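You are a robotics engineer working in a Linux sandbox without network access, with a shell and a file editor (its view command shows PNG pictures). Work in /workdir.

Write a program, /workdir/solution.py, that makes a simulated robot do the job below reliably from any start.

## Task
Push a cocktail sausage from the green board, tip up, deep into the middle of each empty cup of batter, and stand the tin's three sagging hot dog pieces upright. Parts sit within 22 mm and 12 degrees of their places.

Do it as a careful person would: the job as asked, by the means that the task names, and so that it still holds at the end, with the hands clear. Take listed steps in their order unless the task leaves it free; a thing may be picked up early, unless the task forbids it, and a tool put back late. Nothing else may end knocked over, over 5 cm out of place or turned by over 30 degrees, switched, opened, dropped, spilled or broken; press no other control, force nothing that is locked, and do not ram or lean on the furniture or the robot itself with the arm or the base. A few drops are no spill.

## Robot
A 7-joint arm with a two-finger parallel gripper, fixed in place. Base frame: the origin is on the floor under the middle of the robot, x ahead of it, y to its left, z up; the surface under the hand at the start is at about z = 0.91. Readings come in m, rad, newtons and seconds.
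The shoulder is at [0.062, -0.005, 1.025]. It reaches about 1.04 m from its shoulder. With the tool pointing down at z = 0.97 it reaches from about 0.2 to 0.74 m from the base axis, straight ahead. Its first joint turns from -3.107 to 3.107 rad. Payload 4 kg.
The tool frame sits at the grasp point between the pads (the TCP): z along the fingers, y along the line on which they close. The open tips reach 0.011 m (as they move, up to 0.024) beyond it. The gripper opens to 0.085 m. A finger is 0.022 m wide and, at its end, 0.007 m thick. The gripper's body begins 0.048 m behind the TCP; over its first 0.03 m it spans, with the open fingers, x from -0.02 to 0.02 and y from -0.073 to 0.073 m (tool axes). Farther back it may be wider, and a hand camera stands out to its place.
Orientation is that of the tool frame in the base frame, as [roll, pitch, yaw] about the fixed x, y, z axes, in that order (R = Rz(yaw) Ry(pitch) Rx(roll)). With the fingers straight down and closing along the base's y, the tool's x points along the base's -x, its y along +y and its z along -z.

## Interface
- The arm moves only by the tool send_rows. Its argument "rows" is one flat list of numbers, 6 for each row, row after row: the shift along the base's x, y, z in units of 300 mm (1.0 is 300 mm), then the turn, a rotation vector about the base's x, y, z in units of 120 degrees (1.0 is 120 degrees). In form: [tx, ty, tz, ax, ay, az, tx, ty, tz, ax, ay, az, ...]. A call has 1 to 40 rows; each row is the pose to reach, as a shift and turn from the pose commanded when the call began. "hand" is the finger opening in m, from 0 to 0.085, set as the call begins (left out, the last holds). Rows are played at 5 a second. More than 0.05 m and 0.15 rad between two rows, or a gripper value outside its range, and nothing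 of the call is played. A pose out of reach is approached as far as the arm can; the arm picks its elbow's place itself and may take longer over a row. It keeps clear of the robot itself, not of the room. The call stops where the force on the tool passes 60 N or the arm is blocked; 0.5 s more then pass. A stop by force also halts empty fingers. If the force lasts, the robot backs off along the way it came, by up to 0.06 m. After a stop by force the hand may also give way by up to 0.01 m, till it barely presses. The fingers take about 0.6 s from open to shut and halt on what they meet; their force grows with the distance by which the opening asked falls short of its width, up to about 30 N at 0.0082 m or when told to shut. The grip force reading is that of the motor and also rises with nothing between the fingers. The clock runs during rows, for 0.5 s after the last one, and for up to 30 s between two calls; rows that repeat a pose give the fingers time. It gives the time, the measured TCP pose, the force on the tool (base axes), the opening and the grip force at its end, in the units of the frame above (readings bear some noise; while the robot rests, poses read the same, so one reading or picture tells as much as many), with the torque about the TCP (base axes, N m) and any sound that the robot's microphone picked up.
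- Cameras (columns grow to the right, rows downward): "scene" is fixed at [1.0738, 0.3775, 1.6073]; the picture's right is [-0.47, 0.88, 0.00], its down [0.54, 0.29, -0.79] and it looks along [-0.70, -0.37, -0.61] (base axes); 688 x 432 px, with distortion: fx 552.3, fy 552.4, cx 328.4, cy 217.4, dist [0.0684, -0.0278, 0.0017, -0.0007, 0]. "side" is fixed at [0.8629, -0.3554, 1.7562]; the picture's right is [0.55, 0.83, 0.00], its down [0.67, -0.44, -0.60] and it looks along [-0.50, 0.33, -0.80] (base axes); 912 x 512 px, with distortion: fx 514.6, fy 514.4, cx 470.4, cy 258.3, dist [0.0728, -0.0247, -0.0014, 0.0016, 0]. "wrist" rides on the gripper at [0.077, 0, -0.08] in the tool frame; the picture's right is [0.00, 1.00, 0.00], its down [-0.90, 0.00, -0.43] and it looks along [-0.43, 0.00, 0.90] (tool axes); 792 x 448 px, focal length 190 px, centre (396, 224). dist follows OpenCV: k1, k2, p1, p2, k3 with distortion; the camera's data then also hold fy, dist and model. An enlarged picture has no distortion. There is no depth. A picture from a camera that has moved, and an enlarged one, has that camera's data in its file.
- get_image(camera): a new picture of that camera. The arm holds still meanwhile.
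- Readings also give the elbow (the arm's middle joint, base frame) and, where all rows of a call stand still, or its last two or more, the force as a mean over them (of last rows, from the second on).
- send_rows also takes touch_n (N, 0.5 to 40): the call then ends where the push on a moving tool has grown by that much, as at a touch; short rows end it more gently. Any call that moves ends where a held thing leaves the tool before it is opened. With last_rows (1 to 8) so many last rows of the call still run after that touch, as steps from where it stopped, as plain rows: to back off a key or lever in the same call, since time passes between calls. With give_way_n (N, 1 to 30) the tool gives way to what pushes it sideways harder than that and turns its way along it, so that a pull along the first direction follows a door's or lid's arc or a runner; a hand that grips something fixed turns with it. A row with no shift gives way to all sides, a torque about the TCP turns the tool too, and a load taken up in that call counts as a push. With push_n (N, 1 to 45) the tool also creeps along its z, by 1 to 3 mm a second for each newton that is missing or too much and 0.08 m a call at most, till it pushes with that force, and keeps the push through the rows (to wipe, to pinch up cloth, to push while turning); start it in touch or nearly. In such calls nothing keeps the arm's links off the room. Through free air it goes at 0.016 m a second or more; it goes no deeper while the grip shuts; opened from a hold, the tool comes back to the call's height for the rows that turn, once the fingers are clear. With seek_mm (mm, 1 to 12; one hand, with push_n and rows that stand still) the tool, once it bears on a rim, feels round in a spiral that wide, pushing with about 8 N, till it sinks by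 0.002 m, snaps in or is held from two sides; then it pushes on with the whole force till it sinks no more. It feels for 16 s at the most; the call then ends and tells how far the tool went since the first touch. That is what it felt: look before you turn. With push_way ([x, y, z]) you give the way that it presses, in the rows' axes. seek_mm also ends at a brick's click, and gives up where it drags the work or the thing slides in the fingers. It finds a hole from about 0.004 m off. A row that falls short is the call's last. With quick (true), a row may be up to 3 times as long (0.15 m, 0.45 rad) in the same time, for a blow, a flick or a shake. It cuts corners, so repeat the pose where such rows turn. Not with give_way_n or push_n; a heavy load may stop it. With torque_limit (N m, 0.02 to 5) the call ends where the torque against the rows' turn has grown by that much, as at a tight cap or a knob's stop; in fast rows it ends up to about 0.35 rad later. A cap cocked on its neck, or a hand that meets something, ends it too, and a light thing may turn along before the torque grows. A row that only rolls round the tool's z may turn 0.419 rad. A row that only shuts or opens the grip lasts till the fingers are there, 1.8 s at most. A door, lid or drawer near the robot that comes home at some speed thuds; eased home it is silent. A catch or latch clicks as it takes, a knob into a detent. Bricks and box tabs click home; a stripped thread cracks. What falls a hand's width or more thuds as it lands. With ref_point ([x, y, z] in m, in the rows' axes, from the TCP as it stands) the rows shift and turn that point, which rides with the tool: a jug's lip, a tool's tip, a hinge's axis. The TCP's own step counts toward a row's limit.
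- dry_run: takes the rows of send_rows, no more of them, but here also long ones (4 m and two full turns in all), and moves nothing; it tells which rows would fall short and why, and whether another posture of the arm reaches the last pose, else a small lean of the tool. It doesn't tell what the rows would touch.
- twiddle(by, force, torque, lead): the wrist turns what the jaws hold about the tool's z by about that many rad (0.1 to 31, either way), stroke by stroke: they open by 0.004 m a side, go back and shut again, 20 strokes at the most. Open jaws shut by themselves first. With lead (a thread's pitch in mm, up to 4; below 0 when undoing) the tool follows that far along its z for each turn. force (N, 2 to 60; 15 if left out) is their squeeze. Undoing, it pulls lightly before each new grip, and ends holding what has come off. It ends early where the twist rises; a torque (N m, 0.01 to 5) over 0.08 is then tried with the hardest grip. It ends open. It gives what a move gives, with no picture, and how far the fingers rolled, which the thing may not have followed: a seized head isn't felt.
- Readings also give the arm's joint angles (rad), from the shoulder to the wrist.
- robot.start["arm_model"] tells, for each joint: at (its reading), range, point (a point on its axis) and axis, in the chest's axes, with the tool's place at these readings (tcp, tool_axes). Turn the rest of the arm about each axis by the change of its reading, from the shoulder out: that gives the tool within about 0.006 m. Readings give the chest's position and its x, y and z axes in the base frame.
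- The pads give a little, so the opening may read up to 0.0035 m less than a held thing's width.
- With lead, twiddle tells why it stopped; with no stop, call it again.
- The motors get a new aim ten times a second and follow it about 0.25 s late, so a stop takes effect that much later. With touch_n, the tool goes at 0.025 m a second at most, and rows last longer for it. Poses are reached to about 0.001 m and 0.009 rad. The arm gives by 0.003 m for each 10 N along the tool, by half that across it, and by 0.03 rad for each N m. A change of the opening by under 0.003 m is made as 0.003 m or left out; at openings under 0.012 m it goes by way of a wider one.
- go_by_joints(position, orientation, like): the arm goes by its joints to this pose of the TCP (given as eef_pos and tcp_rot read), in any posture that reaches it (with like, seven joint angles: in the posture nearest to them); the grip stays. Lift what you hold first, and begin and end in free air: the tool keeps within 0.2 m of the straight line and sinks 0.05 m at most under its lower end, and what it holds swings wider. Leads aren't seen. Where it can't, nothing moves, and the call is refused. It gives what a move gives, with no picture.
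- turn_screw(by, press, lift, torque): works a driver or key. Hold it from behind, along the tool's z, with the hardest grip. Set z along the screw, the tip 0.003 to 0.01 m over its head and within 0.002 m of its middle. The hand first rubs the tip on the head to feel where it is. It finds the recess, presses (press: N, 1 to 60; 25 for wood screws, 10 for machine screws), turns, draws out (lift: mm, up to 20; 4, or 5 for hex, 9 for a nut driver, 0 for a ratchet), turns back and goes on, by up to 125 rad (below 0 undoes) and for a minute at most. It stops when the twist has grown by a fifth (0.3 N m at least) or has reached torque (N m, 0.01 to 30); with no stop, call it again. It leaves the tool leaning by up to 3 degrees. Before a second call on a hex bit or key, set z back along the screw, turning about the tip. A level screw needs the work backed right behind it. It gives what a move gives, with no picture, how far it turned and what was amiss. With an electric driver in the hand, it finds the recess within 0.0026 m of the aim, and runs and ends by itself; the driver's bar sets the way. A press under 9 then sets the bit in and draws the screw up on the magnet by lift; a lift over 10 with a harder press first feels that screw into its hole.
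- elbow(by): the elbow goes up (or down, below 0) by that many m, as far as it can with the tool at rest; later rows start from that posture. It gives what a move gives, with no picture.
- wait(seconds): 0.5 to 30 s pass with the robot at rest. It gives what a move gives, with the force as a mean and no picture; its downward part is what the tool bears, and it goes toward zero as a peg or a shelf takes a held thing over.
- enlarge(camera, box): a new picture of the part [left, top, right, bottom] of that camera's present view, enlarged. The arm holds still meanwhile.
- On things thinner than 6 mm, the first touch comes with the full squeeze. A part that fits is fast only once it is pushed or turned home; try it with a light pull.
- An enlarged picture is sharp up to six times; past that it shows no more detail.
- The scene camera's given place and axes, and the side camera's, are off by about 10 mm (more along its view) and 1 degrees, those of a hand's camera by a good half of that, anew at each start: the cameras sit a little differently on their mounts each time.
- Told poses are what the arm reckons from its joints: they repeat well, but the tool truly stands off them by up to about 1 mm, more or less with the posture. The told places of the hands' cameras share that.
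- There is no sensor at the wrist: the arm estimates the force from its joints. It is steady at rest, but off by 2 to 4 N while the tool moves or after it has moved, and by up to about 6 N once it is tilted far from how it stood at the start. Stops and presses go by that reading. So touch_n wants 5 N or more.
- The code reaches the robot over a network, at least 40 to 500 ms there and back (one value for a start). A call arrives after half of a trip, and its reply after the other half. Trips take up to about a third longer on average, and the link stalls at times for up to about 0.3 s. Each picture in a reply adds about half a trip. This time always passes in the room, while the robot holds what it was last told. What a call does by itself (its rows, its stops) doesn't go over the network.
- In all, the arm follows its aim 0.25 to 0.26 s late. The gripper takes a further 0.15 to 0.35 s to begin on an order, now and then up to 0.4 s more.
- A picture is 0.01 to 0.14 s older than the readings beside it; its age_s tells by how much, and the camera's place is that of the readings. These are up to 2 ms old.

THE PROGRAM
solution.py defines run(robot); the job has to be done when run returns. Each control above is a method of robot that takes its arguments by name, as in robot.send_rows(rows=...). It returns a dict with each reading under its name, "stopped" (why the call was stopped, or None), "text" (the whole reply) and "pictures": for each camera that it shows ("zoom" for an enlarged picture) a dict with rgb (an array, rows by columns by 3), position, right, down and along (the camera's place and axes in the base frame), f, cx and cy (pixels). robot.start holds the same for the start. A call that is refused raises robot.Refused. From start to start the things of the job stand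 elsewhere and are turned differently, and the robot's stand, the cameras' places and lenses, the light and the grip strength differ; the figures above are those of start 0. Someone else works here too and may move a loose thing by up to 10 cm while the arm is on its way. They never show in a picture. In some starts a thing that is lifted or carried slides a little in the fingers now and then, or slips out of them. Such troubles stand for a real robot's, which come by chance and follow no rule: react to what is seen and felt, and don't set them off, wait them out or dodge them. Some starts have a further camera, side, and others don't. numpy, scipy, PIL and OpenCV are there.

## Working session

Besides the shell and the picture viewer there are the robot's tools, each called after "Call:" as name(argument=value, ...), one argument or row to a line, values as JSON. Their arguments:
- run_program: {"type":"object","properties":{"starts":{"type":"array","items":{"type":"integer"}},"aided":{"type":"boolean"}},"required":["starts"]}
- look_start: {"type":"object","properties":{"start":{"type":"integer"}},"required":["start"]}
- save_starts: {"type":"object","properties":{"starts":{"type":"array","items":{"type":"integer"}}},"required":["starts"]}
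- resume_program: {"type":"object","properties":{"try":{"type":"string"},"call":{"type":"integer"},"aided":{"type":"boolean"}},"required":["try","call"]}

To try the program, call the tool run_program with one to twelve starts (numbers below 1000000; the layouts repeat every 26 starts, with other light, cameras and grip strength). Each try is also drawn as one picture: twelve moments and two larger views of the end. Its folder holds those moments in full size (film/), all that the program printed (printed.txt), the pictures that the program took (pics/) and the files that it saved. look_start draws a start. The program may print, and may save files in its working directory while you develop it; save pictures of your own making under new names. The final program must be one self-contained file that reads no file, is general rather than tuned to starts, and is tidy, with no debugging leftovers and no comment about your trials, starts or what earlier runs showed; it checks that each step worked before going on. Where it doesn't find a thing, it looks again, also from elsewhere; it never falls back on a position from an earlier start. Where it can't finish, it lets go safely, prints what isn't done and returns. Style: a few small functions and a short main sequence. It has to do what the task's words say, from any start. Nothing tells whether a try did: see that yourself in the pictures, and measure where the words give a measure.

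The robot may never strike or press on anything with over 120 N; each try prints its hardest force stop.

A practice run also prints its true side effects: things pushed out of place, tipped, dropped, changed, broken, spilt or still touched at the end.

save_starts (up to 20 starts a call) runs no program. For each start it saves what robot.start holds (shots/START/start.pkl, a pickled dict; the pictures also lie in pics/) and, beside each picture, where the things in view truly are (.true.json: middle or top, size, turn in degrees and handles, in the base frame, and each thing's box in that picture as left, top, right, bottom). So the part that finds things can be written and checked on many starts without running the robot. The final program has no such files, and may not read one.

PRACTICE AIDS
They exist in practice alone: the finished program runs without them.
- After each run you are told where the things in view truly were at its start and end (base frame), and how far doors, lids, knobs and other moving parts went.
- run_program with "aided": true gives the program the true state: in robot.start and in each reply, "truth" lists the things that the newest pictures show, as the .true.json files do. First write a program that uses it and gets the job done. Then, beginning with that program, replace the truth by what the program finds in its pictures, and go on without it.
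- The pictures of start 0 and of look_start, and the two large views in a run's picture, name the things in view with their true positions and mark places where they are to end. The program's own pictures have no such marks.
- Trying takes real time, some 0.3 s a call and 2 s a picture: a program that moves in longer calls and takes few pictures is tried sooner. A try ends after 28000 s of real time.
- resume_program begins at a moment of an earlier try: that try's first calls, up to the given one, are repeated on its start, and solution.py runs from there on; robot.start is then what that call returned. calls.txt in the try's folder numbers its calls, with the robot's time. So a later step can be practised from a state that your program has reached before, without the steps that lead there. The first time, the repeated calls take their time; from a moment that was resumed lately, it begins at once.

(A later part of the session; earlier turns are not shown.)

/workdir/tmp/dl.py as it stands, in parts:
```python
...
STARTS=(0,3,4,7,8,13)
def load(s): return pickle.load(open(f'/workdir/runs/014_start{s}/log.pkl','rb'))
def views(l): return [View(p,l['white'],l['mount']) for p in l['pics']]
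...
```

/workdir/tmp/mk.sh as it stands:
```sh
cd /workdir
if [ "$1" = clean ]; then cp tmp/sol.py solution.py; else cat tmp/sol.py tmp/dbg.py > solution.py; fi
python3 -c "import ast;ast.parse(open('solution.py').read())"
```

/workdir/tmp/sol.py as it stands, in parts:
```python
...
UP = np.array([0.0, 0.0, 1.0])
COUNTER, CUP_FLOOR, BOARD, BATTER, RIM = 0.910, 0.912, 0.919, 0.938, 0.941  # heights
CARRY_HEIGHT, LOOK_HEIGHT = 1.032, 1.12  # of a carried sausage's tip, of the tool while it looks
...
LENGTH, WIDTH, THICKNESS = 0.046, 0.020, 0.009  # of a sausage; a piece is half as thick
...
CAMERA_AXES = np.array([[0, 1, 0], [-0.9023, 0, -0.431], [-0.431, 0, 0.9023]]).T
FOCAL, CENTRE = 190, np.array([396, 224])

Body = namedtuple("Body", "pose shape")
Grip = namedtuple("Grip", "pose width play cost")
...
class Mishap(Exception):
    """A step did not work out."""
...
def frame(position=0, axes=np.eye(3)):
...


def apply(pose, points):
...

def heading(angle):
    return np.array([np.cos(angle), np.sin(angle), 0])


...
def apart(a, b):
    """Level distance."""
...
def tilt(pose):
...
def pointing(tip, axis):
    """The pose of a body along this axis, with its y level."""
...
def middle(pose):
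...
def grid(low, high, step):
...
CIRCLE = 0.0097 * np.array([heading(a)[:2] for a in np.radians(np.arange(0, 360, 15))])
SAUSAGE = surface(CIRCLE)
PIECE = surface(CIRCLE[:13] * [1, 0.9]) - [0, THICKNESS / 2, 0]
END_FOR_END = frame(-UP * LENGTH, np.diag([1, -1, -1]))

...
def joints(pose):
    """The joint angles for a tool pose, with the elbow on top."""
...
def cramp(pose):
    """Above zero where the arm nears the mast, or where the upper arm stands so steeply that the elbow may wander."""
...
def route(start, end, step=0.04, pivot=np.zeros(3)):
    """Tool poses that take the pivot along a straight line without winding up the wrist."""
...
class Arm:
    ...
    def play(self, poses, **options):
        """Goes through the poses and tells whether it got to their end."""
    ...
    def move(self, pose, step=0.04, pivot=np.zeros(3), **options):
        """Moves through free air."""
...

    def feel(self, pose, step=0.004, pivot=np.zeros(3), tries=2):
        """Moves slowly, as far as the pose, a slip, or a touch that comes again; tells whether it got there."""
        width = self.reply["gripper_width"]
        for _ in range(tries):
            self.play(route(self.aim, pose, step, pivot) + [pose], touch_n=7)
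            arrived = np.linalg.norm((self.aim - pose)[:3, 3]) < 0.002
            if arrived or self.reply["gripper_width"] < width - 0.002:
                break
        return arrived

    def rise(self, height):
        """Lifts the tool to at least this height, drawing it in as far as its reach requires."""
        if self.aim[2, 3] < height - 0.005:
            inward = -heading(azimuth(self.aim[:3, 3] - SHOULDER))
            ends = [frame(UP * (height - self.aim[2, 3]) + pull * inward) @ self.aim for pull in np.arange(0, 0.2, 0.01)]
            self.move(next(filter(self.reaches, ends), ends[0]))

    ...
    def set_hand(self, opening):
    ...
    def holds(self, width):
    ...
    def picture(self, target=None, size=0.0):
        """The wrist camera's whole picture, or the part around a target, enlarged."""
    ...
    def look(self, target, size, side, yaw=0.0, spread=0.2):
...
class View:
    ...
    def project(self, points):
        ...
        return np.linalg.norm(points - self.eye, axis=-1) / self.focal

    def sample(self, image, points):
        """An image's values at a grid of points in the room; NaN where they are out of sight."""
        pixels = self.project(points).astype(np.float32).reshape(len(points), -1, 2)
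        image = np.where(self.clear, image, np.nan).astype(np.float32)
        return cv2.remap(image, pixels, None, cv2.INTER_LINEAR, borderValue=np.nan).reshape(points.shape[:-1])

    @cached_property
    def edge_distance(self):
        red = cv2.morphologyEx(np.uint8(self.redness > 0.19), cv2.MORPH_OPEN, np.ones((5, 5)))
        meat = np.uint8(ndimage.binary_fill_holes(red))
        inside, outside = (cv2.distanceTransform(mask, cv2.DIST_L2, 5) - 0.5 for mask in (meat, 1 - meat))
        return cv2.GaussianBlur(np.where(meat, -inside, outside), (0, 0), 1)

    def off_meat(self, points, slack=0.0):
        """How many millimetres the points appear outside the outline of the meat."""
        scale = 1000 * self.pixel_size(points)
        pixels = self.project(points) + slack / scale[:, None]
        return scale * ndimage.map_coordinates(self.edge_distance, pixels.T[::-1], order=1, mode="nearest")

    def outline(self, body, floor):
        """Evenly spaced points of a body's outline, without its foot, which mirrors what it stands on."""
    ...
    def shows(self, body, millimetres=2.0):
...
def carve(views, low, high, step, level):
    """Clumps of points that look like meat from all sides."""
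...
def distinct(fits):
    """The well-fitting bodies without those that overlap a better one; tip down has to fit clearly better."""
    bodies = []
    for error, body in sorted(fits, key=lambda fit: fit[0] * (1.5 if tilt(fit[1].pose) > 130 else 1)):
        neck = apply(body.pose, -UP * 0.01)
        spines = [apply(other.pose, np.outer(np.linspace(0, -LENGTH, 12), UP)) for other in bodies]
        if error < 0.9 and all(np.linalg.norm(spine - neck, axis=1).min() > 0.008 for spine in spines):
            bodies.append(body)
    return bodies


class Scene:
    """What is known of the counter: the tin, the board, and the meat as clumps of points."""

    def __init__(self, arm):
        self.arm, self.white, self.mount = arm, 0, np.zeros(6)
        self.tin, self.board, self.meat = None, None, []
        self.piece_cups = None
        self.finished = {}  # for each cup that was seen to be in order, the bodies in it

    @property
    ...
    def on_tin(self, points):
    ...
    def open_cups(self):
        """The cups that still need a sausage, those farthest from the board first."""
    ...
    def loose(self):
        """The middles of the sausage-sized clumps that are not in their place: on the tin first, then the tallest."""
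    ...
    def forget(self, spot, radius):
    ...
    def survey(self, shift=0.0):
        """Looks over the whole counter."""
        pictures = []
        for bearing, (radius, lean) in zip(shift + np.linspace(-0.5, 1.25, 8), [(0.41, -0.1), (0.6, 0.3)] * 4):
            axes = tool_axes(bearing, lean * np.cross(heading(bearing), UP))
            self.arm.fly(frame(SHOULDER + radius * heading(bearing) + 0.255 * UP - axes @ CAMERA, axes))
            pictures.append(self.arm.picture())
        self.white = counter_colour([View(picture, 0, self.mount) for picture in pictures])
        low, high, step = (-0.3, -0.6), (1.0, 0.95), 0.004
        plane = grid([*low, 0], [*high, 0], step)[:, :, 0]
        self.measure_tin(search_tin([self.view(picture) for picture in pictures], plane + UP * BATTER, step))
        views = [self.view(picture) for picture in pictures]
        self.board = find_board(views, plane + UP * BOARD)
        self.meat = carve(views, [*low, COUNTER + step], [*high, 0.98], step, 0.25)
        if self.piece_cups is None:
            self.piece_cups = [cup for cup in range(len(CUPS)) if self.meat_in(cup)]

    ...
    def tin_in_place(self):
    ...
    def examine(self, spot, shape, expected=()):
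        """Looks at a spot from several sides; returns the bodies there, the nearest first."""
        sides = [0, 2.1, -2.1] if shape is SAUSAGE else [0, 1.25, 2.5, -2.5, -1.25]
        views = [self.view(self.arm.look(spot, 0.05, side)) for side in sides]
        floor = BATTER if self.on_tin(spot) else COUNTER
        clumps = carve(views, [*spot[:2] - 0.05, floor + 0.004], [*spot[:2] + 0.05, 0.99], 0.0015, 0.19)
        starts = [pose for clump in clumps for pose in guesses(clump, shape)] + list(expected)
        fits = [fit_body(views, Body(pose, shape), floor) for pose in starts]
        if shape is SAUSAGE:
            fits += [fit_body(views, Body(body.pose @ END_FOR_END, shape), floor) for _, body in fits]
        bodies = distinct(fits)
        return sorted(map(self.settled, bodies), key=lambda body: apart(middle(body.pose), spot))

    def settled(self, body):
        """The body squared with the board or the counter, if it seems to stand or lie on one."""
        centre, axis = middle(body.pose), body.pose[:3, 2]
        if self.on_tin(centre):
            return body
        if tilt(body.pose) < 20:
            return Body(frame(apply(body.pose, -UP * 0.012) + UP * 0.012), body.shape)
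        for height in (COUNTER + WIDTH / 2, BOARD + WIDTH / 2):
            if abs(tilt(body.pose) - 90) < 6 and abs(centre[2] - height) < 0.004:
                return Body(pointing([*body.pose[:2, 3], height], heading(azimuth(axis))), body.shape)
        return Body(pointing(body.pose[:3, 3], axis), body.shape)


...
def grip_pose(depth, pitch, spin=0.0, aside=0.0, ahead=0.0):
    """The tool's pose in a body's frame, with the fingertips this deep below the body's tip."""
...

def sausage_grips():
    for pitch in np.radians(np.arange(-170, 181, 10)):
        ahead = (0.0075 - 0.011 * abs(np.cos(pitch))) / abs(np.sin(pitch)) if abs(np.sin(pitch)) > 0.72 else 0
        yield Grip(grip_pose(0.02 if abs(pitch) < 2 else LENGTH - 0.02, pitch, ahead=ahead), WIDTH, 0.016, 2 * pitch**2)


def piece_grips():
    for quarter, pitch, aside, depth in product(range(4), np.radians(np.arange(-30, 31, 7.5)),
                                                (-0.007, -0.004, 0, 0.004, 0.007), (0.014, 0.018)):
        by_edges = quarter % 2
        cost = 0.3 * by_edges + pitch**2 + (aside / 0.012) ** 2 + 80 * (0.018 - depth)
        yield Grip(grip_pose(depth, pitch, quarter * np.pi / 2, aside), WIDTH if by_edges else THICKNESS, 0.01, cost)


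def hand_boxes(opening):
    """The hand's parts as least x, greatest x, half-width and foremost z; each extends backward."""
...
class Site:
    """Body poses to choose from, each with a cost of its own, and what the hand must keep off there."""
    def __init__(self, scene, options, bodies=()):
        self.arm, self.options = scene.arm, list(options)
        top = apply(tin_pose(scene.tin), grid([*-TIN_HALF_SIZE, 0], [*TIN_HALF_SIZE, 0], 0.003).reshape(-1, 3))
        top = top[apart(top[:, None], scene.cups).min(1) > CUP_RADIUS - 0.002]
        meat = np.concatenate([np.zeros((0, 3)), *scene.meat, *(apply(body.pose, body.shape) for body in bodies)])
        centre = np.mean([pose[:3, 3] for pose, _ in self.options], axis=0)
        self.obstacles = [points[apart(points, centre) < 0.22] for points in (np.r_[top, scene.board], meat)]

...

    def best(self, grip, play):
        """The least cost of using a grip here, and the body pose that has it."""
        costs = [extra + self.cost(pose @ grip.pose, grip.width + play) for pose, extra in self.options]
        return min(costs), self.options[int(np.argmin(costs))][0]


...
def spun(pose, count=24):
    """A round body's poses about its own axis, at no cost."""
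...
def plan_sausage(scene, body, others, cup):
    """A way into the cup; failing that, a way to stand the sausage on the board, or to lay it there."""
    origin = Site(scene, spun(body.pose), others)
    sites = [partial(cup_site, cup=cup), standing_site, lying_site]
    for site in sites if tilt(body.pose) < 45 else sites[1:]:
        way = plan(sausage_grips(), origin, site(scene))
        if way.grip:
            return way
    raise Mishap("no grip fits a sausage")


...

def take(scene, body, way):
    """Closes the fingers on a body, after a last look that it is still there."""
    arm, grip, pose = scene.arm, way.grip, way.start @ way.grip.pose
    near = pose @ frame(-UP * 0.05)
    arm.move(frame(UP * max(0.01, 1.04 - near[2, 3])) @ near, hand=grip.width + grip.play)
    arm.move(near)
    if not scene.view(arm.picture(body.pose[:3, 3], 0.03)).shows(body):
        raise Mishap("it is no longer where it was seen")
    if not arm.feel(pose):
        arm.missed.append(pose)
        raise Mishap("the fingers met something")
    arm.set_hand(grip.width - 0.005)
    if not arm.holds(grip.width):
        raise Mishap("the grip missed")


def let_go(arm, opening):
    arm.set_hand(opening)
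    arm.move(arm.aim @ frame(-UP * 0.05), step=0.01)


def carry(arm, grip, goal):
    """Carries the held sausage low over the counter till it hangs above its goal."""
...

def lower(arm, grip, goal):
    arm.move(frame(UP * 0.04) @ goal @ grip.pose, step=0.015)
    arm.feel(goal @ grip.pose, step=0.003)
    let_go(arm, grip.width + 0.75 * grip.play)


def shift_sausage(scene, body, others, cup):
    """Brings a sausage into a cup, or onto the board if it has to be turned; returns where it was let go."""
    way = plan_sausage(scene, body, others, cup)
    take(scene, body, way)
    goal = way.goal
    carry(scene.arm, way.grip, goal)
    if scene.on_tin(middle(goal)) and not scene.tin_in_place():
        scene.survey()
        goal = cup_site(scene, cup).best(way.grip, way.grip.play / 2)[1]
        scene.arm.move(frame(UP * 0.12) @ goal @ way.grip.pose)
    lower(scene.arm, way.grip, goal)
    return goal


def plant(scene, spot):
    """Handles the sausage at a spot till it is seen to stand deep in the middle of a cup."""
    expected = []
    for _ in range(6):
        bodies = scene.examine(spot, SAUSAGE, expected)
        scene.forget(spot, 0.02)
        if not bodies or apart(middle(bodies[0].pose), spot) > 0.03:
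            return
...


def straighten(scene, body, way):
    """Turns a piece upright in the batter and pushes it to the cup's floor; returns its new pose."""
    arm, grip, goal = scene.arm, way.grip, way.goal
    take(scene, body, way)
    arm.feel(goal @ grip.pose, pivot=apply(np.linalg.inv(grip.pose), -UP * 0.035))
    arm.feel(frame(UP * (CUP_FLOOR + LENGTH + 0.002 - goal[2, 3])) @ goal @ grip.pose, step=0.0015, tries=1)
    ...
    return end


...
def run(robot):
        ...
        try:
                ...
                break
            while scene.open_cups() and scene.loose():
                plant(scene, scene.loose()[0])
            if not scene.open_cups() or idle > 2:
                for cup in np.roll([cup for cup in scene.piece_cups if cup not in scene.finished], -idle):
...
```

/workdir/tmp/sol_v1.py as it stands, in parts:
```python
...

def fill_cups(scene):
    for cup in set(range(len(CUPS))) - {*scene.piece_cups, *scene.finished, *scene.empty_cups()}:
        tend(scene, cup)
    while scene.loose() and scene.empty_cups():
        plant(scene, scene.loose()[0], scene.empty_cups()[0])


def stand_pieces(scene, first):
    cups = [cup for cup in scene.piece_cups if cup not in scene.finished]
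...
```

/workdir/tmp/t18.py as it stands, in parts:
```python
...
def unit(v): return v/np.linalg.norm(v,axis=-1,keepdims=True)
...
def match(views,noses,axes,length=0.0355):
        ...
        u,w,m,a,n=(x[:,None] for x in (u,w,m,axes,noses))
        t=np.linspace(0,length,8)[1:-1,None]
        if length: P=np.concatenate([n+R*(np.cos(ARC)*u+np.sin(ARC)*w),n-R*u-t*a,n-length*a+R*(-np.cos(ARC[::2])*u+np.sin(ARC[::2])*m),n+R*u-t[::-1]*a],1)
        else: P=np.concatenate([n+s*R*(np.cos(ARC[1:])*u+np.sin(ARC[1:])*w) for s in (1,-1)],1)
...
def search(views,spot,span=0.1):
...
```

View /workdir/tmp/m.png

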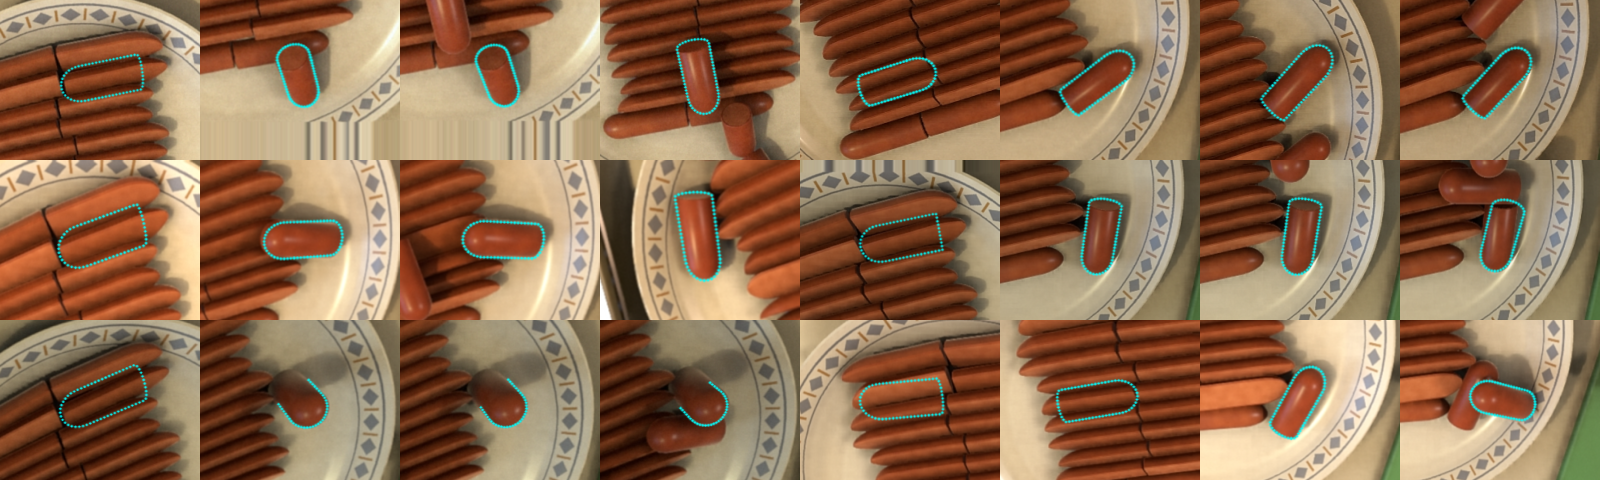

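```bash
cd /workdir/tmp && sed -i 's/t=np.linspace(0,length,8)\[1:-1,None\]/t=np.linspace(0,length,NS+2)[1:-1,None]/; s/ARC\[::2\]/ARC[1:-1]/g; s/^ARC=/NS=int(sys.argv[3]) if len(sys.argv)>3 else 2; ARC=/' t18.py && cat > t19.py <<'EOF'
from t18 import *
F=[];G=[];E=[]
for s in STARTS:
    P=[l for l in load(s) if l['tag']=='plate']
    F.append(search(views(P[0]),P[0]['plate'])[0][0]); seen=[]
    for l in P[1:]:
        V=views(l)
        for t in l['truth']:
            c=np.array(t['centre'])
            if t['name']=='cocktail sausage' and apart(c,l['plate'])<0.115 and all(apart(c,o)>0.012 for o in seen):
                seen.append(c); (sc,n,a),C,s1=search(V,c,0.018); pose=pointing(n+0.0105*a,a)
                G.append('%.2f(%.0f,%.0f)'%(sc,1000*np.linalg.norm(middle(pose)-c),tilt(pose)-t['tilt']))
print(sys.argv[1:],'false',np.array(F),'\n   true',*G)
EOF
(python3 t19.py 0.01 1 2; python3 t19.py 0.005 1 2;  python3 t19.py 0.02 1 2) > o1.txt & (python3 t19.py 0.01 0.5 2; python3 t19.py 0.005 1.6 2; python3 t19.py 0.01 1 3) > o2.txt; wait; cat o1.txt o2.txt
```

```text
['0.01', '1', '2'] false [0.53 0.51 0.47 0.51 0.48 0.5 ] 
   true 0.83(1,-2) 0.64(1,-5) 0.81(1,3) 0.77(2,-2) 0.70(3,-9) 0.70(2,-6) 0.80(3,-4) 0.89(1,1) 0.71(2,8) 0.72(1,-7) 0.64(2,3) 0.63(1,-0) 0.70(3,-5) 0.86(1,-4) 0.72(1,-4)
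['0.005', '1', '2'] false [0.57 0.54 0.52 0.55 0.5  0.53] 
   true 0.85(1,-2) 0.66(1,-5) 0.82(1,3) 0.77(2,-2) 0.73(3,-5) 0.72(2,-6) 0.81(3,-4) 0.89(1,1) 0.73(2,8) 0.74(1,-7) 0.67(2,3) 0.64(1,-0) 0.72(2,-1) 0.87(1,-4) 0.74(1,-3)
['0.02', '1', '2'] false [0.48 0.47 0.42 0.45 0.44 0.45] 
   true 0.80(1,-1) 0.58(2,-1) 0.79(1,0) 0.75(3,-2) 0.64(3,-7) 0.63(3,-2) 0.75(3,-3) 0.86(1,1) 0.64(2,8) 0.68(0,-4) 0.59(2,2) 0.59(1,-0) 0.66(2,-4) 0.84(0,-4) 0.66(1,-4)
['0.01', '0.5', '2'] false [0.51 0.47 0.48 0.54 0.5  0.5 ] 
   true 0.84(1,1) 0.63(2,-2) 0.81(1,-2) 0.74(2,-1) 0.70(3,-8) 0.71(2,-3) 0.78(3,-2) 0.88(1,1) 0.68(1,1) 0.72(1,-6) 0.62(2,2) 0.65(1,-1) 0.70(2,-4) 0.85(1,-5) 0.74(1,-2)
['0.005', '1.6', '2'] false [0.58 0.56 0.53 0.57 0.5  0.54] 
   true 0.83(2,-2) 0.66(1,-2) 0.80(1,0) 0.76(2,1) 0.75(3,-5) 0.69(3,-5) 0.80(3,-4) 0.88(1,1) 0.73(2,8) 0.74(0,-5) 0.66(2,3) 0.60(1,-1) 0.71(2,-1) 0.86(1,-3) 0.71(1,-4)
['0.01', '1', '3'] false [0.55 0.56 0.48 0.53 0.54 0.52] 
   true 0.83(1,-2) 0.67(1,-5) 0.83(1,-1) 0.79(2,-2) 0.70(3,-7) 0.70(2,-6) 0.80(3,-4) 0.88(1,1) 0.72(2,8) 0.75(0,-4) 0.64(2,3) 0.64(1,-1) 0.70(4,-5) 0.87(0,-4) 0.74(1,-2)
```

```bash
cd /workdir && python3 - <<'EOF'
s=open('tmp/sol.py').read()
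def rep(a,b):
    global s
    assert s.count(a)==1,(s.count(a),a)
    s=s.replace(a,b)
def between(a,b,new):
    global s
    i=s.index(a); j=s.index(b,i); s=s[:i]+new+s[j:]
rep("COUNTER, CUP_FLOOR, BOARD, BATTER, RIM = 0.910, 0.912, 0.919, 0.938, 0.941","COUNTER, CUP_FLOOR, BOARD, STRIPS, BATTER, RIM = 0.910, 0.912, 0.919, 0.931, 0.938, 0.941")
rep("def heading(angle):",'''def unit(vectors):
    return vectors / np.linalg.norm(vectors, axis=-1, keepdims=True)


def heading(angle):''')
rep("END_FOR_END = ",'''NOSE_LOOP = np.c_[CIRCLE[::2], np.zeros((12, 2))]  # outlines, in shares of: sideways, ahead, across the cut end, axis
SAUSAGE_LOOP = np.array([[x, y, 0, 0] for x, y in CIRCLE[:13:2]] + [[CIRCLE[12, 0], 0, 0, z] for z in (-0.012, -0.024)]
                        + [[-x, 0, y, -0.0355] for x, y in CIRCLE[2:11:2]] + [[CIRCLE[0, 0], 0, 0, -0.018]])
END_FOR_END = ''')
rep('''    def off_meat(self''','''    @cached_property
    def edges(self):
        """Each pixel's edge as a complex number, up to 1 in size, at twice the angle of its normal."""
        dy, dx = np.gradient(cv2.GaussianBlur(self.colour, (0, 0), 1), axis=(0, 1))
        return ((dx + 1j * dy) ** 2).mean(2) / ((dx**2 + dy**2).mean(2) + 0.01**2)

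    def off_meat(self''')
rep("if error < 0.9 and all(","above_ground = apply(body.pose, body.shape)[:, 2].min() > COUNTER - 0.005\n        if error < 0.9 and above_ground and all(")
rep("class Scene:",'''def edge_match(views, loop, noses, axes):
    """How well the pictures' edges run along the outlines of sausages with these nose centres and axes."""
    total = 0
    for view in views:
        sight = unit(noses - view.eye)
        side = unit(np.cross(axes, sight))
        face = np.cross(side, axes) * np.sign(np.sum(sight * axes, -1, keepdims=True))
        points = noses[..., None, :] + loop @ np.stack([side, np.cross(sight, side), face, axes], -2)
        pixels = view.project(points) @ [1, 1j]
        along = np.roll(pixels, 1, -1) - np.roll(pixels, -1, -1)
        edges = view.sample(view.edges.real, points) + 1j * view.sample(view.edges.imag, points)
        total -= np.nan_to_num(edges * np.conj(along / abs(along)) ** 2).real.mean(-1)
    return total / len(views)


def search_by_edges(views, low, high):
    """The best match for a sausage among meat of its own colour: its score and its pose."""
    points, random = grid(low, high, 0.0025), np.random.default_rng(0)
    red = sum(view.sample(view.redness, points) > 0.19 for view in views) >= len(views) - 1
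    roundness = red * edge_match(views, NOSE_LOOP, points, np.broadcast_to(UP, points.shape))
    peaks = roundness == ndimage.maximum_filter(roundness, 3)
    noses = np.repeat(points[peaks][np.argsort(-roundness[peaks])[:40]], 400, axis=0)
    axes = unit(random.normal(size=noses.shape))
    for spread in 0.75 ** np.arange(9):
        sunk = np.minimum(noses, noses - 0.028 * axes)[:, 2] < COUNTER + 0.008
        scores = edge_match(views, SAUSAGE_LOOP, noses, axes) - sunk
        best = np.repeat(np.argsort(-scores)[:60], 40)
        noses = noses[best] + 0.001 * spread * random.normal(size=(len(best), 3))
        axes = unit(axes[best] + 0.08 * spread * random.normal(size=noses.shape))
    return scores.max(), pointing(noses[0] + 0.0105 * axes[0], axes[0])


class Scene:''')
rep('''"""What is known of the counter: the tin, the board, and the meat as clumps of points."""''','''"""What is known of the counter: the tin, the board, the plate's strips, and other meat as clumps of points."""''')
rep("self.tin, self.board, self.meat = None, None, []\n        self.piece_cups = None","self.tin, self.board, self.strips, self.piece_cups, self.meat = None, None, None, None, []")
rep('''        self.meat = carve(views, [*low, COUNTER + step], [*high, 0.98], step, 0.25)
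''','''        clumps = carve(views, [*low, COUNTER + step], [*high, 0.98], step, 0.25)
        *self.meat, pile = sorted(clumps, key=lambda clump: np.sum(clump[:, 2] < STRIPS))
        self.strips = pile[pile[:, 2] < STRIPS]
''')
rep('''    def settled(self''','''    def search_plate(self):
        """A sausage that has fallen among the strips, if there is one."""
        centre = self.strips.mean(0)
        views = [self.view(self.arm.look(centre, 0.1, side)) for side in ALL_SIDES]
        score, pose = search_by_edges(views, [*centre[:2] - 0.105, 0.921], [*centre[:2] + 0.105, 0.968])
        if score > 0.58:
            self.forget(middle(pose), 0.02)
            return Body(pose, SAUSAGE)

    def settled(self''')
rep('''        sides = [0, 2.1, -2.1] if shape is SAUSAGE else [0, 1.25, 2.5, -2.5, -1.25]
''','''        sides = THREE_SIDES if shape is SAUSAGE else ALL_SIDES
''')
rep("FOCAL, CENTRE = ","THREE_SIDES, ALL_SIDES = (0, 2.1, -2.1), (0, 1.25, 2.5, -2.5, -1.25)  # from which to look; 0 is the far side\nFOCAL, CENTRE = ")
between("def sausage_grips():","def piece_grips",'''def sausage_grips():
    for pitch, (depth, extra) in product(np.radians(np.arange(-170, 181, 10)), [(0.02, 0), (0.015, 2), (0.03, 2)]):
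        ahead = (0.0075 - 0.011 * abs(np.cos(pitch))) / abs(np.sin(pitch)) if abs(np.sin(pitch)) > 0.72 else 0
        pose = grip_pose(depth if abs(pitch) < 2 else LENGTH - depth, pitch, ahead=ahead)
        yield Grip(pose, WIDTH, 0.016, 2 * pitch**2 + extra)


''')
between("        self.obstacles = [points","    def best(",'''        *self.obstacles, self.strips = [points[apart(points, centre) < 0.22]
                                        for points in (np.r_[top, scene.board], meat, scene.strips)]

    def cost(self, pose, opening):
        """How poor a place this is for the hand; infinite if it is out of reach or would touch something."""
        def distances(points):
            x, y, z = apply(np.linalg.inv(pose), points).T
            outside = [np.maximum(x0 - x, x - x1), abs(y) - half, z - front]
            return np.sqrt(sum(np.maximum(part, 0) ** 2 for part in outside).min(0))

        if not all(map(self.arm.reaches, (pose, pose @ frame(-UP * 0.05), frame(UP * 0.07) @ pose))):
            return np.inf
        x0, x1, half, front = hand_boxes(opening).T[..., None]
        drops = np.minimum(x0 * pose[2, 0], x1 * pose[2, 0]) - half * abs(pose[2, 1]) + front * pose[2, 2]
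        gaps = [pose[2, 3] + drops.min() - COUNTER, *(distances(points).min(initial=1) for points in self.obstacles)]
        if min(gaps) < 0.001:
            return np.inf
        strain = 0.05 * joints(pose)[6] ** 2 + (1 + pose[2, 2]) + cramp(frame(UP * 0.07) @ pose)
        return strain + sum(3 * np.exp(-gap / 0.004) for gap in gaps) + 0.1 * np.sum(distances(self.strips) < 0.001)

''')
rep('''    origin = Site(scene, spun(body.pose), others)
''','''    spine = apply(body.pose, np.outer(np.linspace(-0.005, -LENGTH, 9), UP))
    scene.strips = scene.strips[apart(scene.strips[:, None], spine).min(1) > 0.014]
    origin = Site(scene, spun(body.pose), others)
''')
between("def take(","def let_go",'''def take(scene, body, way):
    """Closes the fingers on a body, after a last look that it is still there; returns the grip that it got."""
    arm, grip, pose = scene.arm, way.grip, way.start @ way.grip.pose
    near = pose @ frame(-UP * 0.05)
    arm.move(frame(UP * max(0.01, 1.04 - near[2, 3])) @ near, hand=grip.width + grip.play)
    arm.move(near)
    if not scene.view(arm.picture(body.pose[:3, 3], 0.03)).shows(body):
        raise Mishap("it is no longer where it was seen")
    if arm.feel(pose) > 0.005:
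        arm.missed.append(pose)
        raise Mishap("the fingers met something")
    arm.set_hand(grip.width - 0.005)
    if not arm.holds(grip.width):
        raise Mishap("the grip missed")
    return grip._replace(pose=np.linalg.inv(way.start) @ arm.aim)


''')
between("    def feel(","    def rise",'''    def feel(self, pose, step=0.004, pivot=np.zeros(3), tries=2):
        """Moves slowly, as far as the pose, a slip, or a touch that comes again; returns the distance left."""
        width = self.reply["gripper_width"]
        for _ in range(tries):
            self.play(route(self.aim, pose, step, pivot) + [pose], touch_n=7)
            left = np.linalg.norm((self.aim - pose)[:3, 3])
            if left < 0.002 or self.reply["gripper_width"] < width - 0.002:
                break
        return left

''')
between("def lower(","def plant(",'''def shift_sausage(scene, body, others, cup):
    """Pushes a sausage into a cup, or sets it on the board if it has to be turned; returns its new pose."""
    arm, way = scene.arm, plan_sausage(scene, body, others, cup)
    grip = take(scene, body, way)
    carry(arm, grip, way.goal)
    if scene.on_tin(middle(way.goal)) and not scene.tin_in_place():
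        raise Mishap("the tin has been moved")
    arm.move(frame(UP * 0.04) @ way.goal @ grip.pose, step=0.015)
    arm.feel(way.goal @ grip.pose, step=0.003)
    let_go(arm, grip.width + 0.75 * grip.play)
    return way.goal


''')
rep('''    arm, grip, goal = scene.arm, way.grip, way.goal
    take(scene, body, way)
''','''    arm, grip, goal = scene.arm, take(scene, body, way), way.goal
''')
rep("def straighten(",'''def fill_cups(scene):
    while scene.open_cups() and scene.loose():
        plant(scene, scene.loose()[0])
    if scene.open_cups() and (body := scene.search_plate()):
        plant(scene, middle(shift_sausage(scene, body, [], scene.open_cups()[0])))


def straighten(''')
rep('''            while scene.open_cups() and scene.loose():
                plant(scene, scene.loose()[0])
            if not''','''            fill_cups(scene)
            if not''')
open('tmp/sol.py','w').write(s)
EOF
cat > tmp/t20.py <<'EOF'
from dl import *
import time
F=[];G=[]
for s in STARTS:
    P=[l for l in load(s) if l['tag']=='plate']; c=P[0]['plate']; t0=time.time()
    F.append(search_by_edges(views(P[0]),[*c[:2]-.105,.921],[*c[:2]+.105,.968])[0]); seen=[]; dt=time.time()-t0
    for l in P[1:]:
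        V=views(l)
        for t in l['truth']:
            c=np.array(t['centre'])
            if t['name']=='cocktail sausage' and apart(c,l['plate'])<0.115 and all(apart(c,o)>0.012 for o in seen):
                seen.append(c); sc,pose=search_by_edges(V,[*c[:2]-.019,.921],[*c[:2]+.019,.968])
                G.append('%.2f(%.0f,%.0f)'%(sc,1000*np.linalg.norm(middle(pose)-c),tilt(pose)-t['tilt']))
print('false',np.array(F),dt,'\n   true',*G)
EOF
cd tmp && python3 t20.py; python3 -V
```

```text
false [0.6  0.56 0.54 0.57 0.52 0.55] 2.1159613132476807 
   true 0.85(1,-0) 0.64(2,4) 0.82(1,2) 0.77(2,-4) 0.75(2,-3) 0.72(3,-5) 0.79(3,-3) 0.87(1,2) 0.72(1,7) 0.75(1,-4) 0.70(2,5) 0.66(1,1) 0.71(4,-4) 0.85(1,-7) 0.75(0,-5)
Python 3.13.15
```

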